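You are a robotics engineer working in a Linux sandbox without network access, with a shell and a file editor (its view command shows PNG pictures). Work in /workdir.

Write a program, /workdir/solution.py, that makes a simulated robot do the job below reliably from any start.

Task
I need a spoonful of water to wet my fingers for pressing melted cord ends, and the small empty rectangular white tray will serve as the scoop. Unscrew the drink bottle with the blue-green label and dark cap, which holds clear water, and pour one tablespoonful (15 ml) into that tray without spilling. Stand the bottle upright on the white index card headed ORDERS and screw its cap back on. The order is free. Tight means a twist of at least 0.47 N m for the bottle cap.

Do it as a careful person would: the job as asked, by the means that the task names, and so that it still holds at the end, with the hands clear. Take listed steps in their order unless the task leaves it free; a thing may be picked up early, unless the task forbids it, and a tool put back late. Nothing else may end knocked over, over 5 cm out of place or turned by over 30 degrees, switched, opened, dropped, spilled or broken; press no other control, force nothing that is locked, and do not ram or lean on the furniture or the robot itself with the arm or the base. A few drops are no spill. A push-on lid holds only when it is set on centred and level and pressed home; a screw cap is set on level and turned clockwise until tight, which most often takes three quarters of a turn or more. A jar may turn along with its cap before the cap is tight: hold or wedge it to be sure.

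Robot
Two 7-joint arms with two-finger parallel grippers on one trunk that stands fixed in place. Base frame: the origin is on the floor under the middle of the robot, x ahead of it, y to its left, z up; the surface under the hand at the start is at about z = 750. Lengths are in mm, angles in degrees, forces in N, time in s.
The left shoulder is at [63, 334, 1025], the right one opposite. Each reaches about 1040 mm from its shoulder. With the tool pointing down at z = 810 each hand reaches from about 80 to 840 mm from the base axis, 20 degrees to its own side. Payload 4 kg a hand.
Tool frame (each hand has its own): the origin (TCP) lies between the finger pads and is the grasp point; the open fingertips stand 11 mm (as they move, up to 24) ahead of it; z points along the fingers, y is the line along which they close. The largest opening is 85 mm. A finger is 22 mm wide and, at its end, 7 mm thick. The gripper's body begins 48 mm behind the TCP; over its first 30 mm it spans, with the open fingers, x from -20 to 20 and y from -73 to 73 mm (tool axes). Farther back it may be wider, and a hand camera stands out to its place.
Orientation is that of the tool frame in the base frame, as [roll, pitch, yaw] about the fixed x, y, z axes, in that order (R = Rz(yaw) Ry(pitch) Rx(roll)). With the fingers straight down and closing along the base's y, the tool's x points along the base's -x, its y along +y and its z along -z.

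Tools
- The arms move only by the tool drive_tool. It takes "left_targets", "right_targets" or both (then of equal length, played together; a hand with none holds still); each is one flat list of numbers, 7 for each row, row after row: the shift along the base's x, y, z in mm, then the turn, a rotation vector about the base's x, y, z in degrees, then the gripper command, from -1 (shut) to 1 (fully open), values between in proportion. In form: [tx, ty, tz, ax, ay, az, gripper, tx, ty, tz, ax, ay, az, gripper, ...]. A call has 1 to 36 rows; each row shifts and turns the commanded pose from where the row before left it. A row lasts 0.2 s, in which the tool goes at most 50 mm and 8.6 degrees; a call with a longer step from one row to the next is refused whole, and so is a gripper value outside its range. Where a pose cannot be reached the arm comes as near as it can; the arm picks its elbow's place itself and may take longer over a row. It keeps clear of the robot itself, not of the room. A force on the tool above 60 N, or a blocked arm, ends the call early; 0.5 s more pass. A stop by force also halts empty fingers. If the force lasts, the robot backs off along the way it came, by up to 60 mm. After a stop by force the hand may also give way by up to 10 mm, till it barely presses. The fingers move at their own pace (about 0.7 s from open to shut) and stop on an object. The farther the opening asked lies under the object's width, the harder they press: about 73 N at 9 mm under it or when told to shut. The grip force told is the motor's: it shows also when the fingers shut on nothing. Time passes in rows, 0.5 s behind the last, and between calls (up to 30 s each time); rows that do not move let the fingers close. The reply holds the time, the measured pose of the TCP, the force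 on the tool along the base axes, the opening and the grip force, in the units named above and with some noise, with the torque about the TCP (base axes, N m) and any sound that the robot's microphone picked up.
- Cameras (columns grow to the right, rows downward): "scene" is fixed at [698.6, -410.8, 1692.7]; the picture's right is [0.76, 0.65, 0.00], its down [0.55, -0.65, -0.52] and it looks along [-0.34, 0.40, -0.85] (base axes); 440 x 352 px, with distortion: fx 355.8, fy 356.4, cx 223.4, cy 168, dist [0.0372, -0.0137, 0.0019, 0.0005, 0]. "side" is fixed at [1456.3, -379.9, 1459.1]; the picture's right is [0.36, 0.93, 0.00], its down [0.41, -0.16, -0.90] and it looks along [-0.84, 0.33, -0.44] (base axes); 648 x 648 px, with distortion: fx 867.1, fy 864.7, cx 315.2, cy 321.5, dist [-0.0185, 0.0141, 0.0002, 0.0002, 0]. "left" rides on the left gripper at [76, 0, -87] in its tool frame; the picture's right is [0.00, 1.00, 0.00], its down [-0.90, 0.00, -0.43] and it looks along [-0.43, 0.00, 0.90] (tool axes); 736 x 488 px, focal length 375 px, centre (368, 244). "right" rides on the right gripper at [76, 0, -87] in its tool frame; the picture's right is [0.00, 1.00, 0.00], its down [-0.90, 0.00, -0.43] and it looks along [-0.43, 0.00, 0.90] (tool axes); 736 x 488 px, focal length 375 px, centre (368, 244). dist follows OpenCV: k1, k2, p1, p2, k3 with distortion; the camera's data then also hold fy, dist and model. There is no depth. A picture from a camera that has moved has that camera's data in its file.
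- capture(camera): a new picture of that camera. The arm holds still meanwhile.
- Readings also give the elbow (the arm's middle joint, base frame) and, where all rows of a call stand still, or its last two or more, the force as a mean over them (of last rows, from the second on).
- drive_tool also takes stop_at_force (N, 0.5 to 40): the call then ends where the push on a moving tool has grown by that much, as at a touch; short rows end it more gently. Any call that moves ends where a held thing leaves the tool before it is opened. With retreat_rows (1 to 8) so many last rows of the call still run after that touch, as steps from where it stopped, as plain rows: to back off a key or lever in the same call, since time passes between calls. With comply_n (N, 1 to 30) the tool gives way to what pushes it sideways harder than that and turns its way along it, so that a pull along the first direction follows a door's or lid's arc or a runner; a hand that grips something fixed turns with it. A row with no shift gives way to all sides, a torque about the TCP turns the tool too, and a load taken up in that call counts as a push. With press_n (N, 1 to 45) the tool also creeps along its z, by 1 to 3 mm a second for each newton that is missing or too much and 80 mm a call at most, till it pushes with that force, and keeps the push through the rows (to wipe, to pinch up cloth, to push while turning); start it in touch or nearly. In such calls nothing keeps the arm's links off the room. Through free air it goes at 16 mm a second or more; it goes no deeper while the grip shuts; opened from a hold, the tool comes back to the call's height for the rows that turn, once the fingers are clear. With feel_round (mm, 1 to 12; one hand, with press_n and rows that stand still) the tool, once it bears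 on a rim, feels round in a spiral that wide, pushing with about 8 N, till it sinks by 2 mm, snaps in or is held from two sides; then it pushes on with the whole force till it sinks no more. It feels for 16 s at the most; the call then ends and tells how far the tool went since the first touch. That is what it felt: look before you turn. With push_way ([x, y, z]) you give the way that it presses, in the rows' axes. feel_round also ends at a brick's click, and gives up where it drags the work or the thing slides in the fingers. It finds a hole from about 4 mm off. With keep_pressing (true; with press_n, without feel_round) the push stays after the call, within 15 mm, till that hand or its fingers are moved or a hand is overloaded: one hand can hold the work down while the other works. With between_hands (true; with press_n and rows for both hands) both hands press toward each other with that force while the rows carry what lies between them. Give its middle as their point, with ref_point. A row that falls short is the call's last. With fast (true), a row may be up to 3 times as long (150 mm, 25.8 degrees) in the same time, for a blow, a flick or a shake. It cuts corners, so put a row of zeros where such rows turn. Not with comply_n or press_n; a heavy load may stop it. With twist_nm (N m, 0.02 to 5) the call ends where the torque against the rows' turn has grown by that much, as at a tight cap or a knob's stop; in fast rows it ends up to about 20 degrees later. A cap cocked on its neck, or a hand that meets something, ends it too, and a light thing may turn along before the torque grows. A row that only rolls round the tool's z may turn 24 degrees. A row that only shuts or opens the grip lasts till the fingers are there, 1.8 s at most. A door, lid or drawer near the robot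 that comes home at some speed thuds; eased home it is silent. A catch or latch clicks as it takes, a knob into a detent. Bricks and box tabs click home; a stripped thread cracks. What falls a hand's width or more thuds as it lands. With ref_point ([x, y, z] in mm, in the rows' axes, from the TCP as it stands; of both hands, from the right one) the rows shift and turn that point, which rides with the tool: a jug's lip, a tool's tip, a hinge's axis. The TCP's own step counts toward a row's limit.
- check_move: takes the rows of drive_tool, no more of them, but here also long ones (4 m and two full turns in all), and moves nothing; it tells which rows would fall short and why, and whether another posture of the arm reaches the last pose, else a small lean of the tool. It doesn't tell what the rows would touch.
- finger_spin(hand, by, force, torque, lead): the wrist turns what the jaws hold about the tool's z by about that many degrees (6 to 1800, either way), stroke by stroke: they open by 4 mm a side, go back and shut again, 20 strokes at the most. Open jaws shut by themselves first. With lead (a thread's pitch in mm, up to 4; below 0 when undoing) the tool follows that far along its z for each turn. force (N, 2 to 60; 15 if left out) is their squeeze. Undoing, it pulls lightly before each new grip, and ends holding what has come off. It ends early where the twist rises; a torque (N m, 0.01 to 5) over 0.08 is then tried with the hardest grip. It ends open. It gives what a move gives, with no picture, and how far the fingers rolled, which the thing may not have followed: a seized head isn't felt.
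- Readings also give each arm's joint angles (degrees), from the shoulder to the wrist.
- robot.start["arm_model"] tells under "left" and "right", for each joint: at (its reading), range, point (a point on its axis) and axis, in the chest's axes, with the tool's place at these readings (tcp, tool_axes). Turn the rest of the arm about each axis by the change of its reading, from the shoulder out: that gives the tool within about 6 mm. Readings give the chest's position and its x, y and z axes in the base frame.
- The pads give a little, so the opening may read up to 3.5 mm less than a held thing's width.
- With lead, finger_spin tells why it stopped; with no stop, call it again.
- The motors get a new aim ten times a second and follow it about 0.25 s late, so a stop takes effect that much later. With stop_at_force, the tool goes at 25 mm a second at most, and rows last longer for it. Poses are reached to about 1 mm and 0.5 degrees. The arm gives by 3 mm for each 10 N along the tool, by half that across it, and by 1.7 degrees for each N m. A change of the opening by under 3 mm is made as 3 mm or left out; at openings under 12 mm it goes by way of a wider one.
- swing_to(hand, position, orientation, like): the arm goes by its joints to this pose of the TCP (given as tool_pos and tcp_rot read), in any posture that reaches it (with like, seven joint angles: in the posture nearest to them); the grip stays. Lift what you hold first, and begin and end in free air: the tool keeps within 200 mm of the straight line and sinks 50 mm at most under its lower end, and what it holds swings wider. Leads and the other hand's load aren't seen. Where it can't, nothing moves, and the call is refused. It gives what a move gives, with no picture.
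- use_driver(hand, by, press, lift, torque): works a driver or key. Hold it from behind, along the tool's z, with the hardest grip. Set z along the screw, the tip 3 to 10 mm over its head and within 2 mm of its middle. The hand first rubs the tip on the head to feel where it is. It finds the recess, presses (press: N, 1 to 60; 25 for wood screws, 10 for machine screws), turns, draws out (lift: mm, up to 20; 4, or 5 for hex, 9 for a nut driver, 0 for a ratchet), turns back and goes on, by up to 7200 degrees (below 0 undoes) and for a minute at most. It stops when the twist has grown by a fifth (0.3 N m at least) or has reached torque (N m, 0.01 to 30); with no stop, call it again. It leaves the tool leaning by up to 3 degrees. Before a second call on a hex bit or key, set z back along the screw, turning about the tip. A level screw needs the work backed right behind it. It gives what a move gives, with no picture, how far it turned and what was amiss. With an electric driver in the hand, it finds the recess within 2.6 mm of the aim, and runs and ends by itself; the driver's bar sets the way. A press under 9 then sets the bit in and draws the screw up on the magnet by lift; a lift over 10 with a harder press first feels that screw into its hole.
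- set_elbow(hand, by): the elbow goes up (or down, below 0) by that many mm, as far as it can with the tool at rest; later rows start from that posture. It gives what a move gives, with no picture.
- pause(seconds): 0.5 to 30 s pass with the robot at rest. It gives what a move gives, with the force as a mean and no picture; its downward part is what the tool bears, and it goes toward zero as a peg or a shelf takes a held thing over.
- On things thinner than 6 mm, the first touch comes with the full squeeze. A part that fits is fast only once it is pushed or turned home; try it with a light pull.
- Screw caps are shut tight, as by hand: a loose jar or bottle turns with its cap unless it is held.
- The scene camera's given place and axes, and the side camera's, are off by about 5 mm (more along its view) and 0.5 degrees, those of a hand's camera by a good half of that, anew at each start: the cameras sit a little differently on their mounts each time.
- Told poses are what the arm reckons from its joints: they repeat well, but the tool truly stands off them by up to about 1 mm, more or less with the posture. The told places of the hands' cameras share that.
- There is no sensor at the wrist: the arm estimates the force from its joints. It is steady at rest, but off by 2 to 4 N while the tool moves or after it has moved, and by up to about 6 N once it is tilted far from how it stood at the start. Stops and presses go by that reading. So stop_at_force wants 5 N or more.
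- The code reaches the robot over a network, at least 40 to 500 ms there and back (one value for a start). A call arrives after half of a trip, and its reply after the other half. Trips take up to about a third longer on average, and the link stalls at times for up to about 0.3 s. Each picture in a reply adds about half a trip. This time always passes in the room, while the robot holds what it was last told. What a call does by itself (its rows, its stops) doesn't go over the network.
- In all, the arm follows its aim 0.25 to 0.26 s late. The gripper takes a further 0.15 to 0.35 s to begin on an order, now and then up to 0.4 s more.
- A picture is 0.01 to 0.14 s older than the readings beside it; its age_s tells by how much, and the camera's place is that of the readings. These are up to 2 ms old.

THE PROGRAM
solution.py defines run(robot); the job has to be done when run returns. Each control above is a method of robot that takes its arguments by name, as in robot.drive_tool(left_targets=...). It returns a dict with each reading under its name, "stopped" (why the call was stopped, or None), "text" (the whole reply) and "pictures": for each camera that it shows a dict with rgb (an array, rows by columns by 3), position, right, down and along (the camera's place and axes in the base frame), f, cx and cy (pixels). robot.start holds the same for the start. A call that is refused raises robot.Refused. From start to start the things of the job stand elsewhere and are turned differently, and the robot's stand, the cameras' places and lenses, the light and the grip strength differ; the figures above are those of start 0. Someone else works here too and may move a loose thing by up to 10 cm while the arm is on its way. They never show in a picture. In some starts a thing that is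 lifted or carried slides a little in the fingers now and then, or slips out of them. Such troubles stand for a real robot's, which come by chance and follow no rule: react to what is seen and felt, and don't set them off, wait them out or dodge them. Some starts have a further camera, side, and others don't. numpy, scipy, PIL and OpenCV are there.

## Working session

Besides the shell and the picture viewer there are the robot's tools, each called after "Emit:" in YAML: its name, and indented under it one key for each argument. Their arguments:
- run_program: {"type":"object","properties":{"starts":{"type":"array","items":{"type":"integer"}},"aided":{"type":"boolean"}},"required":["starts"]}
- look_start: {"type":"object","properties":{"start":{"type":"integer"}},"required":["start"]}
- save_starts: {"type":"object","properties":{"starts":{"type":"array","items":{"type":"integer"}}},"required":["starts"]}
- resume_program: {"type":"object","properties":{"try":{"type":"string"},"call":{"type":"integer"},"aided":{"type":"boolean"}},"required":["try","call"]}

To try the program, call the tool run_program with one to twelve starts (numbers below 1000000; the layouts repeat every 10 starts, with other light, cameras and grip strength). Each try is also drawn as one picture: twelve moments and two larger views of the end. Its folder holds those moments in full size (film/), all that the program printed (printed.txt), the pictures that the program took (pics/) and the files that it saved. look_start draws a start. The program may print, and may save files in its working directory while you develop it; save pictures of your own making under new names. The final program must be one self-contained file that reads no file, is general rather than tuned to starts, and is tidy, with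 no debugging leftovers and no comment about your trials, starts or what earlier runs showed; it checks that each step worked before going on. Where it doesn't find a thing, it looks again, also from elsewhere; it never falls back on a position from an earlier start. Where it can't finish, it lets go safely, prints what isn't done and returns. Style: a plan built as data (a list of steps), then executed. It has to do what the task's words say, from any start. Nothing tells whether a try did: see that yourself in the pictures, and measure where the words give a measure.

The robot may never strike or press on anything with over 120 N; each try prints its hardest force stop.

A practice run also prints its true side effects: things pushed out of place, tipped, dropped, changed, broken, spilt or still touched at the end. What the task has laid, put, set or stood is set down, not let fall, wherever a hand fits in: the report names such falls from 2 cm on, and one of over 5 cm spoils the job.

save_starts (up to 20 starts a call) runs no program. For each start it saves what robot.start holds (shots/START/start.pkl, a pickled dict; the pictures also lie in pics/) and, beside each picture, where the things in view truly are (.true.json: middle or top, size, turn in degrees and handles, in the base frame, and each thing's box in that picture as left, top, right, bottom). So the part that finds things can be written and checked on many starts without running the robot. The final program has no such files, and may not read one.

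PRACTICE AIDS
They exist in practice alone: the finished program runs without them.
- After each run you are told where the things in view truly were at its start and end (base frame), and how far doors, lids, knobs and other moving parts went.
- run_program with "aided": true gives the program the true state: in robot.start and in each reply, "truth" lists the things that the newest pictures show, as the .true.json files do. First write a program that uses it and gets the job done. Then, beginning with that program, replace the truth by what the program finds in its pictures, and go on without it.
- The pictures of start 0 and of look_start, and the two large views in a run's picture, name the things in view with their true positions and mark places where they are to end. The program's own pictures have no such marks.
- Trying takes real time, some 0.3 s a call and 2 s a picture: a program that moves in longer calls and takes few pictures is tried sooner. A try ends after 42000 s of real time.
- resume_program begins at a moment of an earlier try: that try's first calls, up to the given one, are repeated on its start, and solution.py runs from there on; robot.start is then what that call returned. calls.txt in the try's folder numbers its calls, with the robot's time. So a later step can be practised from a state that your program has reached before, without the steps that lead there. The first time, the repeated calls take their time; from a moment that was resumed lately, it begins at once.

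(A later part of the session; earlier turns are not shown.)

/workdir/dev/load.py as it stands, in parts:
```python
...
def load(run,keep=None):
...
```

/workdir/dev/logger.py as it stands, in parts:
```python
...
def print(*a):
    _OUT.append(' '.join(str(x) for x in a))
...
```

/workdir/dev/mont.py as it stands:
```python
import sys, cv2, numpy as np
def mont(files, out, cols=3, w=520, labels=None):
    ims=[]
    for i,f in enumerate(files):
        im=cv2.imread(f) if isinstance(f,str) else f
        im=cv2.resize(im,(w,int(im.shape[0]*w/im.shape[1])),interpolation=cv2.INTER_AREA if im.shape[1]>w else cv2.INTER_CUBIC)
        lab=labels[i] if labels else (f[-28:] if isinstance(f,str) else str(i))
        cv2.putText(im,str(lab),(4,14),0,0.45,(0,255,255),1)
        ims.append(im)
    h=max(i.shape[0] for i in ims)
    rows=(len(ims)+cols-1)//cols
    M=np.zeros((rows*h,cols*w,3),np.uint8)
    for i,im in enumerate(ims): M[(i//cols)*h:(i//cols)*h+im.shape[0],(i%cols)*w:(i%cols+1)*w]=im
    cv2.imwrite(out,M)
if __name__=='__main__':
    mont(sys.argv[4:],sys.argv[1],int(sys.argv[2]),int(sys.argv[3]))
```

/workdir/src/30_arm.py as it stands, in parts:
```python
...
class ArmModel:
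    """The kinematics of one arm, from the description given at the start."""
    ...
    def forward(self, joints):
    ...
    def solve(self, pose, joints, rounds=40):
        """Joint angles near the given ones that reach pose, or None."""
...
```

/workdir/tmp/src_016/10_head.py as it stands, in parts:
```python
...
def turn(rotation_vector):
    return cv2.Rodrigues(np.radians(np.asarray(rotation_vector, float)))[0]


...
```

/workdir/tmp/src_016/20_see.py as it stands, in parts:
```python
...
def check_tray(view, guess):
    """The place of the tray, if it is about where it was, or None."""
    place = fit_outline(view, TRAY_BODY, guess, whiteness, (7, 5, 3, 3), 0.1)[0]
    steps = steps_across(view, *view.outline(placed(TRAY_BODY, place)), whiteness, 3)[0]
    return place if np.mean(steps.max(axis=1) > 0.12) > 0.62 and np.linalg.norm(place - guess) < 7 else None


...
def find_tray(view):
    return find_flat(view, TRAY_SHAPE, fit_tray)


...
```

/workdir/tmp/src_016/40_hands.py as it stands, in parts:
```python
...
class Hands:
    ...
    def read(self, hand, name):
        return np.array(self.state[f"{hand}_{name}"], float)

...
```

```bash
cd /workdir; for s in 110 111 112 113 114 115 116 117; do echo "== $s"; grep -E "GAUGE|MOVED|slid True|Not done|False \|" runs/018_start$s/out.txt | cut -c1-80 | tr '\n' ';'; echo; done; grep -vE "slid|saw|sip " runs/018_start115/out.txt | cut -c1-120
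```

```text
== 110
MOVED bottle [-54.  84.] after survey;MOVED card [-89. -46.] after survey;MOVED tray [-44.  41.] after survey;MOVED bottle [ 26. -90.] after look;MOVED bottle [-26.   8.] after check;close_in t=91 -> False | bottle [522.5 -84.9] L 85.2/0 R 85.2/0;MOVED tray [67. 28.] on the way;pour_round t=205 -> False | bottle [525.1 -92.5] L 65.7/35 R 62.4/0;GAUGE 0.4 (reckoned 0.0) steady False onset off 0.00;GAUGE 9.7 (reckoned 8.5) steady True onset off 0.12;GAUGE 14.3 (reckoned 14.0) steady True onset off 0.12;MOVED cap [36. 12.] after look;MOVED bottle [18. 20.] before carry;reach_for_cap t=521 -> False | bottle [545.6 -71.3] L 62.4/0 R 63.3/0;MOVED card [-66.  30.] after look;
== 111
MOVED bottle [  7. 100.] after survey;MOVED card [31. 95.] after survey;MOVED tray [ 58. -17.] after survey;MOVED bottle [-3. 97.] after look;MOVED bottle [40. 27.] after check;close_in t=99 -> False | bottle [520.8  57.9] L 85.1/0 R 85.1/0;MOVED tray [-37.  79.] on the way;pour_round t=228 -> False | bottle [522.6  48.8] L 66.1/28 R 61.9/0;GAUGE 0.0 (reckoned 0.0) steady False onset off 0.00;  slid True 6/0.13 23/0.26;pour_round t=298 -> False | bottle [525.1  49.4] L 65.5/26 R 61.9/0;GAUGE 0.1 (reckoned 0.0) steady False onset off 0.00;GAUGE 12.5 (reckoned 8.1) steady True onset off 0.02;  slid True 27/0.39 15/0.36;pour_round t=418 -> False | bottle [529.   40.7] L 64.7/24 R 61.9/0;GAUGE 12.6 (reckoned 12.5) steady False onset off 0.02;GAUGE 16.3 (reckoned 19.0) steady True onset off -0.04;MOVED cap [-23.  43.] after look;MOVED bottle [ 8. 56.] before carry;reach_for_cap t=656 -> False | bottle [542.7  93.2] L 62.4/0 R 62.4/0;MOVED card [64. 50.] after look;
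== 112
MOVED bottle [ 70. -71.] after survey;MOVED card [ 85. -53.] after survey;MOVED tray [ 59. -11.] after survey;MOVED bottle [-78. -33.] after look;MOVED bottle [-31.  34.] after check;close_in t=111 -> False | bottle [499.7  65. ] L 85.2/0 R 85.2/0;MOVED tray [-18. -88.] on the way;  slid True 21/0.34 18/0.34;pour_round t=242 -> False | bottle [502.1  55.1] L 66.0/29 R 61.7/0;GAUGE 0.2 (reckoned 0.0) steady False onset off 0.00;GAUGE 13.9 (reckoned 15.0) steady True onset off -0.04;GAUGE 14.3 (reckoned 14.8) steady True onset off 0.00;MOVED cap [-19.  43.] after look;MOVED bottle [15. 37.] before carry;reach_for_cap t=608 -> False | bottle [518.3  95.1] L 62.3/0 R 62.3/0;MOVED card [ 20. -25.] after look;
== 113
MOVED bottle [27. 96.] after survey;MOVED card [-95.  31.] after survey;MOVED tray [-13.  59.] after survey;MOVED bottle [51. 31.] after look;MOVED bottle [-20.  -7.] after check;close_in t=89 -> False | bottle [490.8 -25.7] L 85.3/0 R 85.3/0;MOVED tray [-59. -53.] on the way;  slid True 0/0.28 13/0.71;pour_round t=206 -> False | bottle [488.7 -20. ] L 65.1/20 R 61.9/0;GAUGE -0.5 (reckoned 0.0) steady False onset off 0.00;Not done: pour a tablespoonful into the tray: no way was found to tip the bottle;MOVED cap [28. 48.] after look;MOVED bottle [ 53. -13.] before carry;reach_for_cap t=386 -> False | bottle [545.8 -37.3] L 62.4/0 R 62.4/0;MOVED card [-10. -54.] after look;
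== 114
MOVED bottle [ 32. -95.] after survey;MOVED card [100.   6.] after survey;MOVED tray [-60.  -5.] after survey;MOVED bottle [ 39. -32.] after look;MOVED bottle [-12. -30.] after check;close_in t=88 -> False | bottle [533.5 -62.7] L 85.2/0 R 85.2/0;MOVED tray [ 0. 32.] on the way;  slid True 4/0.34 16/0.37;pour_round t=199 -> False | bottle [531.8 -56.8] L 64.8/21 R 62.1/0;GAUGE 0.4 (reckoned 0.0) steady False onset off 0.00;  slid True 35/0.42 17/0.38;pour_round t=258 -> False | bottle [531.9 -61.4] L 64.4/22 R 62.1/0;GAUGE 0.5 (reckoned 0.4) steady False onset off 0.00;  slid True 3/0.39 17/0.35;pour_round t=300 -> False | bottle [534.4 -70.4] L 64.4/22 R 62.1/0;GAUGE 0.3 (reckoned 0.5) steady False onset off 0.00;  slid True 6/0.39 -3/0.32;pour_round t=345 -> False | bottle [536.  -73.9] L 64.4/22 R 62.1/0;GAUGE 0.5 (reckoned 0.3) steady False onset off 0.00;GAUGE 11.0 (reckoned 10.2) steady True onset off 0.06;  slid True 17/0.48 12/0.60;pour_round t=457 -> False | bottle [539.6 -86.9] L 63.9/24 R 62.1/0;GAUGE 15.1 (reckoned 14.6) steady False onset off 0.06;MOVED cap [60.  3.] after look;MOVED bottle [-3. 56.] before carry;reach_for_cap t=613 -> False | bottle [535.8 -32.3] L 62.4/0 R 62.1/0;MOVED card [-71. -15.] after look;
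== 115
MOVED bottle [-35.  94.] after survey;MOVED card [-60. -80.] after survey;MOVED tray [-10. -59.] after survey;MOVED bottle [72. 25.] after look;MOVED bottle [-39.  -8.] after check;close_in t=98 -> False | bottle [ 510.6 -108.5] L 85.1/0 R 85.1/0;MOVED tray [-19.  51.] on the way;pour_round t=226 -> False | bottle [ 510.5 -102. ] L 65.9/35 R 62.2/0;GAUGE 0.1 (reckoned 0.0) steady False onset off 0.00;GAUGE 15.2 (reckoned 16.7) steady True onset off -0.10;MOVED cap [38. -6.] after look;seat_cap t=429 -> False | bottle [ 508.8 -105. ] L 65.5/35 R 40.7/66;MOVED bottle [44. 44.] before carry;reach_for_cap t=597 -> False | bottle [552.5 -56.8] L 62.5/0 R 62.5/0;MOVED card [34. -3.] after look;
== 116
MOVED bottle [-89. -45.] after survey;MOVED card [22. 97.] after survey;MOVED tray [-46.  38.] after survey;MOVED bottle [42.  7.] after look;MOVED bottle [-7. 22.] after check;close_in t=100 -> False | bottle [495.8 133.6] L 85.1/0 R 85.1/0;MOVED tray [70. 35.] on the way;  slid True 9/0.65 7/0.74;pour_round t=212 -> False | bottle [495.7 129.8] L 65.5/31 R 62.2/0;GAUGE -0.6 (reckoned 0.0) steady False onset off 0.00;GAUGE 10.9 (reckoned 8.9) steady True onset off 0.08;  slid True -3/0.08 29/0.15;pour_round t=337 -> False | bottle [497.8 126.5] L 64.4/22 R 62.2/0;close_in t=354 -> False | bottle [502.1 108.1] L 85.1/0 R 62.2/0;GAUGE 11.3 (reckoned 10.9) steady False onset off 0.08;GAUGE 16.3 (reckoned 19.0) steady True onset off -0.04;MOVED cap [-24. -31.] after look;MOVED bottle [-63. -76.] before carry;reach_for_cap t=569 -> False | bottle [436.   28.4] L 62.5/0 R 62.5/0;MOVED card [  9. -48.] after look;
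== 117
MOVED bottle [-57. -82.] after survey;MOVED card [ 56. -83.] after survey;MOVED tray [-10. -59.] after survey;MOVED bottle [ 63. -21.] after look;MOVED bottle [ 40. -30.] after check;close_in t=93 -> False | bottle [540.9 138.8] L 85.2/0 R 85.2/0;MOVED tray [-51.  10.] on the way;  slid True 28/0.50 17/0.48;pour_round t=252 -> False | bottle [502.2  96.9] L 64.8/21 R 62.1/0;GAUGE -0.2 (reckoned 0.0) steady False onset off 0.00;  slid True 0/0.44 -27/0.44;pour_round t=323 -> False | bottle [501.2  96.7] L 64.8/20 R 62.1/0;GAUGE 7.4 (reckoned 7.3) steady False onset off 0.00;GAUGE 11.5 (reckoned 14.3) steady True onset off 0.06;GAUGE 14.5 (reckoned 16.4) steady True onset off 0.04;MOVED cap [ -9. -21.] after look;MOVED bottle [ 62. -24.] before carry;reach_for_cap t=602 -> False | bottle [561.  69.] L 62.4/0 R 62.4/0;MOVED card [  7. -74.] after look;
survey t=51 ->  | bottle [ 512.3 -100.9] L 85.1/0 R 85.1/0
MOVED bottle [-35.  94.] after survey
MOVED card [-60. -80.] after survey
MOVED tray [-10. -59.] after survey
_first t=51 ->  | bottle [476.9  -7.4] L 85.1/0 R 85.1/0
MOVED bottle [72. 25.] after look
MOVED bottle [-39.  -8.] after check
water None
close_in t=98 -> False | bottle [ 510.6 -108.5] L 85.1/0 R 85.1/0
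squeeze t=137 -> True | bottle [ 509.7 -101.6] L 65.9/35 R 85.1/0
water [159.6 161.3 163.5]
close_in t=137 -> True | bottle [ 509.7 -101.6] L 65.9/35 R 85.1/0
take_bottle t=137 ->  | bottle [ 510.8 -101.9] L 65.9/35 R 85.1/0
bring_within_reach t=137 ->  | bottle [ 510.8 -101.9] L 65.9/35 R 85.1/0
reach_for_cap t=144 -> True | bottle [ 510.5 -102. ] L 65.9/35 R 62.5/0
spin -720 it has come off its thread and is still held | -380.0 strokes: 3 z 219.20000000000005
unscrew t=173 ->  | bottle [ 510.5 -102. ] L 65.9/35 R 40.3/64
lay_cap_down t=204 ->  | bottle [ 510.5 -102. ] L 65.9/35 R 62.2/0
MOVED tray [-19.  51.] on the way
watch_tray t=214 ->  | bottle [ 510.5 -102. ] L 65.9/35 R 62.2/0
pour_round t=226 -> False | bottle [ 510.5 -102. ] L 65.9/35 R 62.2/0
squeeze t=268 -> True | bottle [ 509.2 -101.3] L 65.1/34 R 62.2/0
water [159.5 162.1 163.4]
close_in t=268 -> True | bottle [ 509.2 -101.3] L 65.1/34 R 62.2/0
GAUGE 0.1 (reckoned 0.0) steady False onset off 0.00
watch_tray t=282 ->  | bottle [ 509.2 -101.3] L 65.1/34 R 62.2/0
pour_round t=321 -> True | bottle [ 509.2 -101.3] L 65.5/35 R 62.2/0
squeeze t=361 -> True | bottle [ 508.2 -104.2] L 65.1/34 R 62.2/0
water [144.8 144.4 148.3]
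close_in t=361 -> True | bottle [ 508.2 -104.2] L 65.1/34 R 62.2/0
GAUGE 15.2 (reckoned 16.7) steady True onset off -0.10
pour_spoonful t=361 ->  | bottle [ 508.2 -104.2] L 65.1/34 R 62.2/0
stand_bottle t=361 ->  | bottle [ 508.2 -104.2] L 65.1/34 R 62.2/0
MOVED cap [38. -6.] after look
  cap in hand (array([ 0.7, -1.1, 22.5]), np.float64(6.0))
pick_up_cap t=399 ->  | bottle [ 508.8 -105. ] L 65.1/34 R 40.7/66
  cap in hand (array([ 9.8, -1.7, 15.9]), np.float64(-0.0))
  cap in hand (array([ 7.5, -0.8, 18.1]), np.float64(-5.5))
seat_cap t=429 -> False | bottle [ 508.8 -105. ] L 65.5/35 R 40.7/66
  cap in hand (array([ 0.1, -0.8, 22.3]), np.float64(-0.0))
pick_up_cap t=476 ->  | bottle [ 509.  -103.8] L 65.1/34 R 40.3/65
  cap in hand (array([-0.9, -1. , 22.6]), np.float64(-0.0))
  cap in hand (array([-0.3, -0.7, 22.6]), np.float64(-0.0))
seat_cap t=506 -> True | bottle [ 513.5 -104.4] L 65.5/34 R 40.3/65
set_cap_on t=509 ->  | bottle [ 513.5 -104.4] L 65.1/34 R 62.2/0
reach_for_cap t=524 -> True | bottle [ 509.3 -103.7] L 65.1/34 R 62.2/0
spin 900 the twist at the wrist rose to the torque asked for | 264.0 strokes: 4 z 209.0
screw_on t=557 ->  | bottle [ 509.3 -103.7] L 65.1/34 R 62.5/0
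MOVED bottle [44. 44.] before carry
reach_for_cap t=597 -> False | bottle [552.5 -56.8] L 62.5/0 R 62.5/0
MOVED card [34. -3.] after look
reach_for_cap t=626 -> True | bottle [ 507.9 -101.5] L 62.5/0 R 62.5/0
carry t=645 ->  | bottle [454.4 317.4] L 62.5/0 R 62.5/0
reach_for_cap t=660 -> True | bottle [455.5 316.1] L 62.5/0 R 62.5/0
carry t=672 ->  | bottle [382.6 396.4] L 62.2/0 R 62.5/0
carry_to_card t=678 ->  | bottle [383.8 397.5] L 62.2/0 R 62.5/0
clear_right_hand t=680 ->  | bottle [383.8 397.5] L 62.2/0 R 62.5/0
clear_left_hand t=682 ->  | bottle [383.8 397.5] L 62.2/0 R 62.5/0
```

View /workdir/runs/018_start115/film.png

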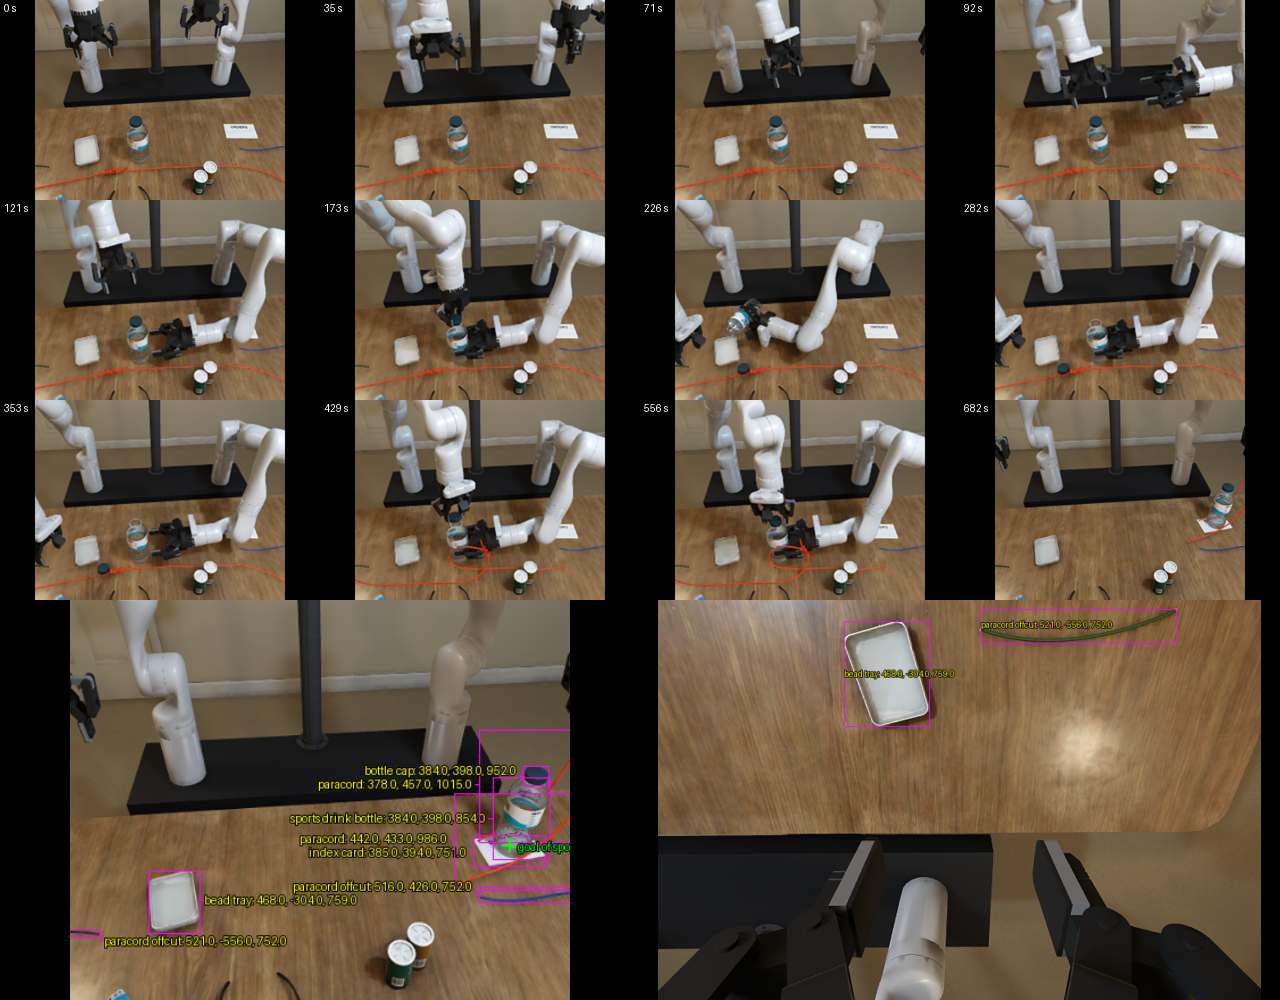

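```bash
cd /workdir; python3 tmp/slips2.py '017_*' '018_*' 2>/dev/null; grep -vE "saw|sip " runs/018_start113/out.txt | cut -c1-120 | sed -n 10,36p; cat dev/calls.py
```

```text
18_start111 tilted looks 9 | n113 dt12 hand84 dtilt-2 d[-2 -1 -2] F26
18_start112 tilted looks 10 | n85 dt12 hand84 dtilt-0 d[-2  1 -2] F29 ; n131 dt6 hand85 dtilt+0 d[-2  1  1] F26
18_start113 tilted looks 1 | n84 dt10 hand84 dtilt-2 d[-1  0 -3] F20
18_start114 tilted looks 11 | n167 dt10 hand84 dtilt-0 d[-3  2 -2] F22 ; n201 dt4 hand85 dtilt+0 d[1 2 0] F22 ; n238 dt4 hand85 dtilt-1 d[ 3  1 -3] F24
18_start116 tilted looks 9 | n120 dt10 hand84 dtilt-0 d[1 0 3] F29 ; n159 dt10 hand84 dtilt-8 d[-4 -1 -1] F22
18_start117 tilted looks 9 | n114 dt10 hand84 dtilt-0 d[-3  1 -2] F21 ; n150 dt5 hand84 dtilt+1 d[ 6  0 -1] F20
without 12
squeeze t=118 -> True | bottle [490.4 -19.3] L 65.9/24 R 85.3/0
water [175.6 177.3 177.5]
close_in t=118 -> True | bottle [490.4 -19.3] L 65.9/24 R 85.3/0
take_bottle t=118 ->  | bottle [488.6 -19.6] L 65.9/24 R 85.3/0
bring_within_reach t=118 ->  | bottle [488.6 -19.6] L 65.9/24 R 85.3/0
reach_for_cap t=126 -> True | bottle [488.7 -20. ] L 65.9/23 R 62.4/0
spin -720 it has come off its thread and is still held | -370.0 strokes: 3 z 220.20000000000005
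unscrew t=154 ->  | bottle [488.7 -20. ] L 65.1/20 R 40.3/57
lay_cap_down t=183 ->  | bottle [488.7 -20. ] L 65.1/20 R 61.9/0
MOVED tray [-59. -53.] on the way
watch_tray t=196 ->  | bottle [488.7 -20. ] L 65.1/21 R 61.9/0
  slid True 0/0.28 13/0.71
pour_round t=206 -> False | bottle [488.7 -20. ] L 65.1/20 R 61.9/0
squeeze t=237 -> True | bottle [491.4 -26.3] L 65.1/22 R 61.9/0
water [175.7 177.9 177.9]
close_in t=237 -> True | bottle [491.4 -26.3] L 65.1/22 R 61.9/0
GAUGE -0.5 (reckoned 0.0) steady False onset off 0.00
Not done: pour a tablespoonful into the tray: no way was found to tip the bottle over the tray
stand_bottle t=261 ->  | bottle [491.4 -26.3] L 65.1/23 R 61.9/0
MOVED cap [28. 48.] after look
  cap in hand (array([-0.3, -0.2, 24.5]), np.float64(-0.0))
pick_up_cap t=292 ->  | bottle [491.1 -26.5] L 65.1/22 R 40.7/57
  cap in hand (array([-0.4, -0.9, 23.9]), np.float64(-0.0))
  cap in hand (array([-1.3, -0.9, 24.9]), np.float64(-0.0))
seat_cap t=305 -> True | bottle [490.4 -26.2] L 65.1/23 R 40.7/57
set_cap_on t=307 ->  | bottle [490.4 -26.2] L 65.1/23 R 62.4/0
reach_for_cap t=319 -> True | bottle [491.4 -25.7] L 65.1/22 R 62.4/0
import pickle,sys,glob,numpy as np
d=glob.glob('/workdir/runs/%s'%sys.argv[1])[0]
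C=pickle.load(open(d+'/calls.pkl','rb')); a,b=int(sys.argv[2]),int(sys.argv[3])
for n,name,k,o in C:
    if not a<=n<=b: continue
    h='left' if 'left_targets' in k or k.get('hand')=='left' or k.get('camera')=='left' else 'right'
    s='%d %s %s'%(n,name[:7],h[0])
    if h+'_targets' in k:
        r=np.reshape(k[h+'_targets'],(-1,7)); s+=' rows %d sum %s'%(len(r),r[:,:6].sum(0).round().astype(int))
    if h+'_tool_pos' in o: s+=' t%.0f %s %s w%.1f/%.0f F%s'%(o['t'],np.round(o[h+'_tool_pos'],1),np.round(o[h+'_tcp_rot']).astype(int),o[h+'_width'],o[h+'_gripper_force'],np.round(o[h+'_wrist_force']).astype(int))
    if len(sys.argv)>4 and h+'_joint angles' in o: s+=' q%s'%np.round(o[h+'_joint angles']).astype(int)
    if o.get('stopped'): s+=' STOP '+o['stopped']
    extra=[l for l in o['text'].split('\n') if not l.startswith(('t:','left','right','chest','stopped','truth'))and l.strip()]
    if name!='capture' and extra: s+=' | '+' / '.join(extra)[:260]
    print(s)
```

```bash
cd /workdir; python3 dev/calls.py 018_start113 74 125 q | cut -c1-260; cat > tmp/x.py <<'E'
exec(open('dev/load.py').read())
L=load('018_start113'); P=[p for p in L if p['tag']=='watch_tray']
T=[p['T']['bead tray'] for p in L if 'bead tray' in p['T']][0]; tray=np.array([*T['centre'][:2],T.get('turn',T.get('yaw',0))])
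for p in P: print(p['n'],p['cam'],find_tray(p['v']),check_tray(p['v'],tray))
mont([p['rgb'][...,::-1].copy() for p in P],'tmp/x.png',3,520,[p['n'] for p in P])
E
python3 tmp/x.py
```

```text
74 capture r
75 drive_t r rows 6 sum [-109   39   21   -7   19   15] t185 [ 277.  -212.4 1072.6] [180   0  29] w61.9/0 F[ 0 -1  0] q[ 17  -8  -9 109  -1  79   2]
76 capture r
77 drive_t r rows 23 sum [ -49 -159  -23    0    0  107] t192 [ 228.4 -371.7 1050.2] [180   0 135] w61.9/0 F[-2 -1  1] q[ 34 -24  29 121  11  80 126]
78 drive_t r rows 9 sum [   0    0 -162    0    0    0] t196 [ 227.9 -371.4  888.5] [180   0 135] w61.9/0 F[-1  0  3] q[ -4  -3  10 145   1  38 149]
79 capture r
80 check_m l rows 13 sum [-102 -157   -8   72  -63   -7] | every row is in reach
81 capture l
82 drive_t l rows 6 sum [ 0  1 31  0  0  0] t198 [490.9 -18.9 861.2] [180 -82 -90] w65.1/20 F[-3  5 -2] q[-24  77 -46 105 111 -40 -17]
83 drive_t l rows 36 sum [-100 -155  -37   64  -56   -8] t206 [ 390.4 -174.   824.1] [-145    1 -131] w65.1/20 F[-1  2 -3] q[ 79  42  23 109  23   0  42]
84 capture l
85 drive_t l rows 32 sum [100 155  37 -64  56   8] t213 [491.  -19.  861.6] [-178  -82  -92] w65.1/20 F[-4  4  0] q[-37 115 -92 105  58  29  56]
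86 drive_t l rows 4 sum [  0   0 -16   0   0   0] t214 [490.1 -18.9 845.2] [180 -82 -89] w65.1/20 F[-3  4  2] q[-37 116 -90 104  54  28  61]
87 drive_t l rows 19 sum [  0   0 -28   0   0   0] t217 [491.1 -18.9 833.8] [180 -82 -90] w65.1/20 F[-3  4  2] q[-37 116 -89 103  54  28  63] STOP stopped in row 12 (left hand): the force on the tool changed by as much as was asked; the commanded pose now lies
88 drive_t l rows 4 sum [0 0 0 0 0 0] t219 [491.1 -18.9 833.8] [180 -82 -90] w84.8/0 F[-3  4  2] q[-37 116 -89 103  54  28  63]
89 drive_t l rows 14 sum [  0 159   0   0   0   0] t222 [490.8 140.5 834.2] [180 -82 -90] w84.8/0 F[-4  4  1] q[-57 113 -87 101  36  47  81]
90 drive_t l rows 2 sum [-2  0 -4  0  0  0] t224 [488.2 140.3 829.6] [180 -82 -90] w84.8/0 F[-4  5  3] q[-58 114 -86 101  36  46  81]
91 capture l
92 drive_t l rows 4 sum [  3 -37   0   0   0   0] t225 [491.6 102.4 829.9] [-180  -82  -90] w84.8/0 F[-4  7  2] q[-53 114 -86 102  37  41  80]
93 capture l
94 drive_t l rows 3 sum [  0 -28   0   0   0   0] t227 [490.3  74.  830. ] [180 -82 -90] w84.8/0 F[-3  6  2] q[-50 113 -85 103  38  37  78]
95 capture l
96 drive_t l rows 4 sum [  0 -46   0   0   0   0] t228 [491.   27.8 829.8] [-180  -82  -90] w84.8/0 F[-3  5  1] q[-44 113 -84 103  39  30  77]
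97 capture l
98 drive_t l rows 2 sum [0 1 0 0 0 0] t229 [491.4  29.1 830. ] [180 -82 -90] w84.8/0 F[-3  6  2] q[-44 113 -84 103  39  30  77]
99 drive_t l rows 9 sum [  0 -55   0   0   0   0] t232 [490.5 -26.  830.2] [180 -82 -90] w84.8/0 F[-3  6  2] q[-36 112 -83 103  40  23  75]
100 drive_t l rows 3 sum [1 0 0 0 0 0] t233 [491.6 -26.2 830.1] [180 -82 -90] w84.8/0 F[-3  6  2] q[-36 112 -83 103  40  23  75]
101 drive_t l rows 4 sum [0 0 0 0 0 0] t235 [491.5 -26.1 830.3] [180 -82 -90] w68.9/5 F[-3  6  3] q[-36 112 -83 103  40  23  75]
102 drive_t l rows 4 sum [0 0 0 0 0 0] t237 [491.6 -25.7 830.6] [179 -82 -89] w65.1/22 F[-2  6  3] q[-36 112 -83 103  40  23  75]
103 capture r
104 drive_t r rows 11 sum [  0   0 162   0   0   0] t240 [ 227.9 -371.5 1049.5] [180   0 135] w61.9/0 F[-2  0 -1] q[ -2 -19   8 121   2  78 144]
105 drive_t r rows 28 sum [   4   49   24    0    0 -133] t246 [ 232.5 -322.1 1072.6] [180   0   3] w61.9/0 F[0 1 0] q[-40 -22 -24 116  -9  84  20]
106 capture r
107 drive_t r rows 4 sum [59 51  0  0  0 12] t249 [ 291.7 -270.7 1072.5] [-180    0   14] w61.9/0 F[0 0 0] q[-36 -12 -38 109  -8  80  14]
108 capture r
109 swing_t r t253 [ 405.2 -242.  1135.7] [180  15  14] w61.9/0 F[ 0 -1  1] q[ 14  17   0  72   0 106   0]
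110 drive_t r rows 2 sum [0 0 0 0 0 0] t254 [ 404.4 -241.9 1135.9] [180  15  14] w61.9/0 F[ 1 -1  1] q[ 14  17   0  72   0 106   0]
111 capture r
112 drive_t r rows 6 sum [-114  -27  -63    4  -15    0] t258 [ 290.5 -269.1 1072.3] [-180    0   14] w61.9/0 F[-1  0  1] q[ 12 -10  -2 110   0  79   1]
113 capture r
114 drive_t r rows 6 sum [114  30  63  -4  15   0] t261 [ 404.3 -238.8 1135.2] [-180   15   15] w61.9/0 F[0 0 0] q[ 14  17  -1  72   0 106   0]
115 capture r
116 drive_t r rows 10 sum [ 23 169 -83  15 -32  20] t265 [ 427.7  -70.7 1051.9] [-180  -20   35] w61.9/0 F[-3  0  1] q[ 25   7 -11 102   2  52  -1]
117 capture r
118 drive_t r rows 8 sum [ -45 -179    0    0    0  -21] t268 [ 382.1 -249.1 1052.4] [180 -20  14] w61.9/0 F[-3  2  2] q[ 13 -10   0 118   0  52   1]
119 capture r
120 drive_t r rows 7 sum [136  75  -2  -6  19   5] t270 [ 519.  -174.  1049.7] [-180    0   18] w61.9/0 F[-2 -1  0] q[19 24  0 74  0 81  0]
121 drive_t r rows 12 sum [   0    0 -240    0    0    0] t273 [ 518.8 -173.7  809.5] [-180    0   18] w61.9/0 F[-2 -1  1] q[18 40  0 97  0 43  0]
122 capture r
123 drive_t r rows 15 sum [  0   0 240   0   0   0] t277 [ 518.9 -174.  1049.8] [-180    0   18] w61.9/0 F[ 0 -1  0] q[18 24 -1 74  0 81  0]
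124 drive_t r rows 5 sum [-105  -36    2    6  -19    0] t278 [ 413.7 -210.3 1052.3] [-180  -20   19] w61.9/0 F[0 0 2] q[ 16  -4  -2 113  -1  51   1]
125 capture r
76 right [ 294.80023279 -268.7253012    63.86611311] [ 294.80009251 -268.72505286   63.86663776]
79 right [ 292.98457773 -272.92322969   63.89824556] [ 292.98947289 -272.91496522   63.89952273]
103 right [ 293.17576725 -272.78612561   63.90839772] [ 293.17862417 -272.78091683   63.91019952]
106 right [ 294.53236623 -270.12277431   64.46272717] [ 294.59960203 -270.13475372   64.31476315]
108 right None [ 294.95708793 -269.70114339   63.93501398]
111 right [ 294.80886966 -268.3678231    63.69368174] [ 294.80921302 -268.366777     63.69669073]
113 right None [ 294.69476708 -269.69688351   63.96280892]
115 right [ 295.0413376  -268.54899304   63.71434913] [ 295.04246283 -268.54985207   63.71181015]
```

View /workdir/tmp/x.png

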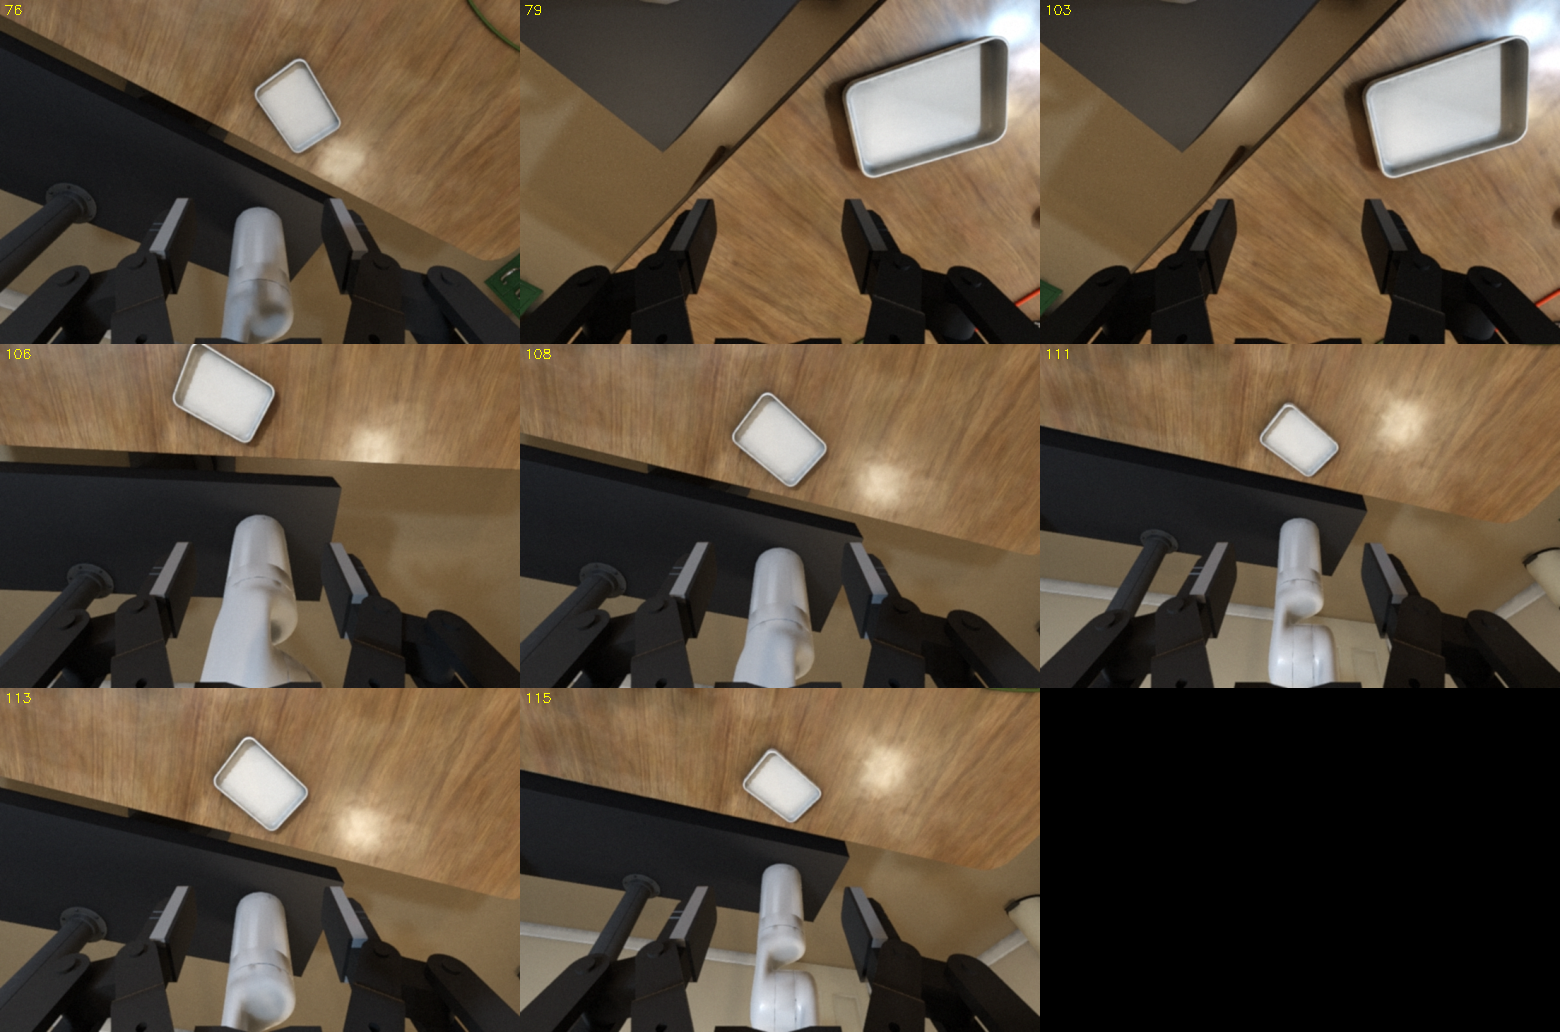

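```bash
cd /workdir; cat > tmp/elb.py <<'E'
import pickle,glob,numpy as np,sys
np.set_printoptions(suppress=True,linewidth=200)
for d in sorted(sum((glob.glob('/workdir/runs/'+g) for g in sys.argv[1:]),[])):
    try: C=pickle.load(open(d+'/calls.pkl','rb'))
    except Exception: continue
    S=[(n,name,k,o) for n,name,k,o in C if 'left_elbow' in o]
    lo=min(S,key=lambda s:s[3]['left_elbow'][2]); ro=min(S,key=lambda s:s[3]['right_elbow'][2])
    out=[]; last=None; prev=None
    for n,name,k,o in C:
        if name=='check_move': out.append('\n     plan e%d q%s'%(last['left_elbow'][2]-750,np.round(last['left_joint angles']).astype(int)))
        if name=='drive_tool' and len(k.get('left_targets',[]))==36*7 and o['left_gripper_force']>8: out.append('-> e%d q%s'%(o['left_elbow'][2]-750,np.round(o['left_joint angles']).astype(int)))
        if 'left_elbow' in o: last=o
    print(d[-12:],'L min',np.round(lo[3]['left_elbow']).astype(int),'n',lo[0],'R min z',round(ro[3]['right_elbow'][2]),' '.join(out))
E
python3 tmp/elb.py '017_*' '018_*'; python3 tmp/elb.py '015_*' '016_*' | grep "L min" | cut -c1-70; python3 -c "
import pickle; d=pickle.load(open('shots/0/start.pkl','rb')); print(d['arm_model']['left']['range'])"
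```

```text
017_start100 L min [ 446  217 1147] n 64 R min z 1341 
     plan e420 q[  3  70 -19 105  71 -64   0] -> e398 q[  17   73  -22   91   98  -61 -105] 
     plan e416 q[  2  71 -20 105  71 -62   1] -> e397 q[  17   73  -23   91   99  -60 -105] -> e679 q[  4  16 -10 102   3  62  -8]
017_start101 L min [ 394  581 1073] n 85 R min z 1303 
     plan e333 q[-35  82 -46 108 109 -37  -9] -> e366 q[ -4  78 -34 124  47 -65 122] -> e679 q[ -5  16  -3 102   1  62   0]
017_start102 L min [ 386  592 1071] n 78 R min z 1309 
     plan e329 q[-37  83 -47 111 108 -35  -6] -> e353 q[-14  80 -41 110  60 -46 109]
017_start103 L min [355 572 847] n 85 R min z 1342 
     plan e348 q[-24  81 -44 104 112 -41 -14] -> e587 q[ 79  42  23 109  22   0  43] 
     plan e118 q[-38 113 -84 103  42  24  74] -> e587 q[ 78  42  22 109   7  -1  59] -> e681 q[-45  16 -66 113  17  62 -19]
017_start104 L min [ 460  253 1128] n 75 R min z 1335 
     plan e423 q[ -1  70 -18 105  76 -64  -2] -> e380 q[ 12  76 -34 102  75 -48 -81]
017_start105 L min [ 461  331 1152] n 186 R min z 1337 
     plan e417 q[  4  71 -17  97  85 -65 -12] -> e426 q[ 47  69   5  98   9 -68  79] 
     plan e412 q[  3  71 -19  96  86 -63 -12] -> e424 q[ 46  69   4  97   9 -68  80] 
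     plan e407 q[  1  72 -22  96  88 -60 -12] -> e422 q[ 44  69   2  97  10 -69  81] -> e681 q[  7  15  -7 103   2  62  -5]
017_start106 L min [ 367  599 1127] n 35 R min z 1276 
     plan e377 q[-40  76 -36 110 114 -48 -11] -> e563 q[ 43  46  15  94 164 -77 -90]
017_start107 L min [ 405  560 1096] n 92 R min z 1286 
     plan e375 q[-37  77 -37 111 109 -46  -8] -> e347 q[-33  81 -39 122  72 -46 112] -> e684 q[-19  14  -4 105   1  62   0]
017_start108 L min [ 457  377 1157] n 177 R min z 1322 
     plan e417 q[ -3  70 -19 103  79 -64  -4] -> e511 q[ 34  56  -4 119  33 -59  86] 
     plan e416 q[ -4  71 -20 103  79 -62  -3] -> e510 q[ 34  56  -4 118  33 -59  87] 
     plan e410 q[ -5  71 -22 103  79 -60  -3] -> e507 q[ 33  56  -6 118  33 -59  88] -> e675 q[ 2 18 -5 99  1 63 -2]
017_start109 L min [ 396  583 1038] n 129 R min z 1325 
     plan e304 q[-35  87 -52 113 101 -28   2] -> e354 q[ -9  80 -41 100  62 -43 101] 
     plan e300 q[-35  87 -52 112 102 -28   1] -> e349 q[-10  80 -43  99  63 -41 101]
018_start110 L min [ 449  224 1146] n 117 R min z 1330 
     plan e418 q[  3  70 -19 105  71 -64   1] -> e401 q[  16   73  -23   92   98  -60 -103] 
     plan e415 q[  2  71 -20 104  72 -62   1] -> e397 q[  16   73  -24   92   98  -60 -103] 
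     plan e413 q[  1  71 -22 104  72 -61   1] -> e398 q[  16   73  -24   92   99  -59 -104] -> e685 q[ 20  13   7 106  -2  61  -7]
018_start111 L min [ 400  575 1064] n 218 R min z 1301 
     plan e336 q[-34  82 -46 107 109 -37  -9] -> e363 q[ -5  78 -35 124  47 -63 122] 
     plan e328 q[-35  83 -48 107 112 -35 -12] -> e363 q[ -4  78 -34 125  46 -65 123] 
     plan e318 q[-35  85 -51 107 112 -32 -12] -> e362 q[ -4  79 -35 125  46 -65 123] 
     plan e317 q[-35  85 -50 106 113 -32 -12] -> e361 q[ -4  79 -35 125  46 -64 122] 
     plan e318 q[-35  85 -50 106 112 -32 -12] -> e361 q[ -4  78 -34 125  46 -65 123] -> e560 q[-146  -46  -98   88  134  -86 -137]
018_start112 L min [ 385  593 1071] n 194 R min z 1306 
     plan e332 q[-37  83 -46 112 107 -35  -5] -> e359 q[-13  79 -40 111  59 -48 110] 
     plan e329 q[-37  83 -47 111 108 -34  -6] -> e354 q[-13  80 -41 110  59 -47 110] 
     plan e323 q[-38  84 -49 110 111 -33  -8] -> e351 q[-14  80 -41 111  58 -47 111]
018_start113 L min [355 570 843] n 88 R min z 1336 
     plan e344 q[-24  81 -45 103 112 -40 -15] -> e588 q[ 79  42  23 109  23   0  42]
018_start114 L min [ 465  266 1118] n 237 R min z 1312 
     plan e422 q[ -1  70 -17 105  76 -65  -2] -> e382 q[ 12  76 -33 102  75 -49 -81] 
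     plan e418 q[ -1  70 -18 105  76 -64  -2] -> e379 q[ 12  76 -34 103  74 -48 -80] 
     plan e416 q[  0  71 -19 104  75 -63  -2] -> e377 q[ 11  76 -36 103  74 -47 -79] 
     plan e418 q[  0  70 -20 103  75 -62  -2] -> e376 q[ 11  76 -36 103  75 -46 -80] 
     plan e414 q[  0  71 -21 102  75 -61  -2] -> e374 q[ 10  77 -37 103  75 -45 -80] 
     plan e411 q[  0  72 -22 102  75 -60  -2] -> e370 q[ 10  78 -37 103  76 -46 -79]
018_start115 L min [ 424  146 1128] n 128 R min z 1321 
     plan e415 q[  4  71 -17  97  85 -64 -11] -> e382 q[  27   76  -13   73  107  -76 -120] 
     plan e413 q[  3  71 -18  97  86 -64 -12] -> e378 q[  27   76  -13   72  108  -76 -120] -> e665 q[-17  22 -38  98  15  65 -17]
018_start116 L min [ 365  601 1126] n 55 R min z 1285 
     plan e377 q[-41  76 -36 110 115 -48 -12] -> e563 q[ 43  46  15  95 164 -76 -90] 
     plan e430 q[-23  68 -11 111 100 -72  -3] -> e563 q[ 42  46  15  95 164 -76 -90] 
     plan e434 q[-20  68  -8 111  98 -75  -3] -> e560 q[ 44  47  17  94 163 -77 -89] 
     plan e432 q[-19  68 -10 111  96 -73  -2] -> e564 q[ 44  46  16  95 164 -76 -90]
018_start117 L min [ 391  586 1070] n 213 R min z 1291 
     plan e370 q[-37  77 -38 111 109 -46  -8] -> e332 q[-35  83 -42 121  76 -41 110] 
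     plan e366 q[-38  78 -39 111 110 -44  -8] -> e330 q[-36  83 -43 121  74 -40 112] 
     plan e365 q[-38  78 -39 111 111 -45  -9] -> e327 q[-36  84 -44 121  74 -38 112] 
     plan e361 q[-38  79 -40 110 111 -44  -9] -> e327 q[-36  84 -45 122  73 -38 114]
/015_start80 L min [ 458  326 1162] n 121 R min z 1334 
/015_start81 L min [ 396  580 1068] n 145 R min z 1303 
/015_start82 L min [431 515 952] n 63 R min z 1309 
/015_start83 L min [357 569 846] n 84 R min z 1342 
/015_start84 L min [ 455  352 1167] n 124 R min z 1335 
/015_start85 L min [ 469  416 1077] n 68 R min z 1337 
/015_start86 L min [ 365  602 1123] n 33 R min z 1279 
/015_start87 L min [ 335  649 1034] n 59 R min z 1316 
/015_start88 L min [ 456  366 1163] n 111 R min z 1323 
/015_start89 L min [ 397  582 1045] n 94 R min z 1326 
/016_start90 L min [ 460  331 1156] n 112 R min z 1100 
/016_start91 L min [ 399  572 1086] n 33 R min z 1077 
/016_start92 L min [ 390  585 1079] n 119 R min z 1080 
/016_start93 L min [356 569 845] n 96 R min z 1341 
/016_start94 L min [  69  739 1122] n 22 R min z 1048 
/016_start95 L min [ 469  414 1077] n 122 R min z 1086 
/016_start97 L min [ 328  654 1015] n 216 R min z 1287 
/016_start99 L min [ 397  581 1048] n 98 R min z 1134 
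[[-175.0, 175.0], [-126.0, 126.0], [-175.0, 175.0], [2.0, 145.0], [-175.0, 175.0], [-117.0, 117.0], [-175.0, 175.0]]
```

```bash
cd /workdir; cat > tmp/tr.py <<'E'
# my tracker against the simulator's postures at the end of the approach
import pickle,glob,sys
exec(''.join(open(f).read() for f in ('src/10_head.py','src/20_see.py','src/30_arm.py')))
np.set_printoptions(precision=0,suppress=True,linewidth=200)
d0=pickle.load(open('shots/0/start.pkl','rb')); arm=ArmModel(d0['arm_model']['left'],np.array(d0['chest position']))
for d in sorted(glob.glob('runs/017_*')+glob.glob('runs/015_*')):
    C=pickle.load(open(d+'/calls.pkl','rb')); last=None
    for n,name,k,o in C:
        if name=='drive_tool' and len(k.get('left_targets',[]))==36*7 and o['left_gripper_force']>8:
            q=np.array(last['left_joint angles']); P=arm.forward(q)[:2]; poses=[]
            for r in np.reshape(k['left_targets'],(-1,7)): P=(P[0]+r[:3],turn(r[3:6])@P[1]); poses.append(P)
            Q=[q]
            for P in poses[4::5]: Q.append(arm.solve(P,Q[-1],12))
            print(d[-8:],'sim',np.array(o['left_joint angles']),'mine',Q[-1],'q6 path',np.array(Q)[:,5],'ease %.0f'%min(map(arm.ease,Q))); break
        if 'left_elbow' in o: last=o
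E
python3 tmp/tr.py
```

```text
_start80 sim [ 55.  58.  16. 108.   0. -50.  72.] mine [ 54.  58.  15. 108.  -1. -50.  74.] q6 path [-63. -60. -55. -49. -46. -48. -49. -50.] ease 33
_start81 sim [ 17.  60. -22. 138.  15. -74. 112.] mine [ 17.  61. -22. 138.  14. -75. 113.] q6 path [-36. -33. -21. -32. -47. -60. -71. -75.] ease 7
_start82 sim [-25. 101. -84. 111. 138.  28.  48.] mine [ -5.  63. -33. 112.  51. -36. 100.] q6 path [-34. -33. -29. -23. -12. -24. -32. -36.] ease 31
_start83 sim [ 79.  42.  22. 109.  22.  -0.  43.] mine [ 79.  42.  23. 109.  17.  -0.  48.] q6 path [-41. -37. -23. -20. -15.  -7.  -2.  -0.] ease 29
_start84 sim [ 37.  59.   6.  99.  29. -47.  70.] mine [ 36.  59.   6.  99.  28. -47.  71.] q6 path [-64. -62. -58. -51. -46. -43. -45. -47.] ease 38
_start85 sim [ 38.  60.  -7.  96.  13. -40.  89.] mine [ 38.  60.  -8.  96.  12. -41.  89.] q6 path [-46. -46. -46. -44. -39. -36. -39. -41.] ease 29
_start86 sim [ 42.  47.  14.  94. 164. -76. -90.] mine [ 62.  55.  51.  95. 144. -87. -69.] q6 path [-49. -48. -48. -53. -63. -76. -83. -87.] ease 24
_start88 sim [ 34.  56.  -4. 118.  34. -58.  86.] mine [ 33.  56.  -5. 119.  33. -58.  88.] q6 path [-63. -62. -61. -58. -54. -52. -55. -58.] ease 26
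_start89 sim [   6.   62.  -20.   96.  129.  -62. -120.] mine [   8.   61.  -17.   96.  127.  -64. -118.] q6 path [-28. -27. -28. -36. -46. -54. -61. -64.] ease 30
start100 sim [  17.   73.  -22.   91.   98.  -61. -105.] mine [  17.   73.  -23.   90.   99.  -60. -105.] q6 path [-62. -60. -54. -51. -53. -57. -59. -60.] ease 38
start101 sim [ -4.  78. -34. 124.  47. -65. 122.] mine [ -3.  78. -33. 124.  47. -66. 121.] q6 path [-37. -33. -25. -29. -44. -55. -63. -66.] ease 20
start102 sim [-14.  80. -41. 110.  60. -46. 109.] mine [-13.  79. -40. 111.  59. -47. 109.] q6 path [-36. -33. -26. -22. -30. -38. -44. -47.] ease 28
start103 sim [ 79.  42.  23. 109.  22.  -0.  43.] mine [ 79.  42.  23. 109.  16.  -1.  48.] q6 path [-41. -37. -23. -21. -15.  -7.  -2.  -1.] ease 28
start104 sim [ 12.  76. -34. 102.  75. -48. -81.] mine [ 12.  76. -34. 102.  76. -49. -82.] q6 path [-64. -62. -58. -54. -51. -49. -49. -49.] ease 38
start105 sim [ 47.  69.   5.  98.   9. -68.  79.] mine [ 45.  69.   2.  97.  10. -68.  81.] q6 path [-64. -61. -54. -51. -55. -62. -67. -68.] ease 38
start106 sim [ 43.  46.  15.  94. 164. -77. -90.] mine [ 63.  56.  51.  94. 145. -87. -69.] q6 path [-49. -48. -48. -54. -64. -76. -84. -87.] ease 24
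start107 sim [-33.  81. -39. 122.  72. -46. 112.] mine [-33.  81. -40. 122.  73. -44. 112.] q6 path [-47. -45. -40. -35. -33. -37. -42. -44.] ease 23
start108 sim [ 34.  56.  -4. 119.  33. -59.  86.] mine [ 34.  56.  -5. 119.  32. -59.  88.] q6 path [-63. -62. -61. -58. -54. -52. -56. -59.] ease 26
start109 sim [ -9.  80. -41. 100.  62. -43. 101.] mine [ -9.  79. -40. 100.  61. -44. 101.] q6 path [-27. -26. -22. -25. -31. -36. -41. -44.] ease 30
```

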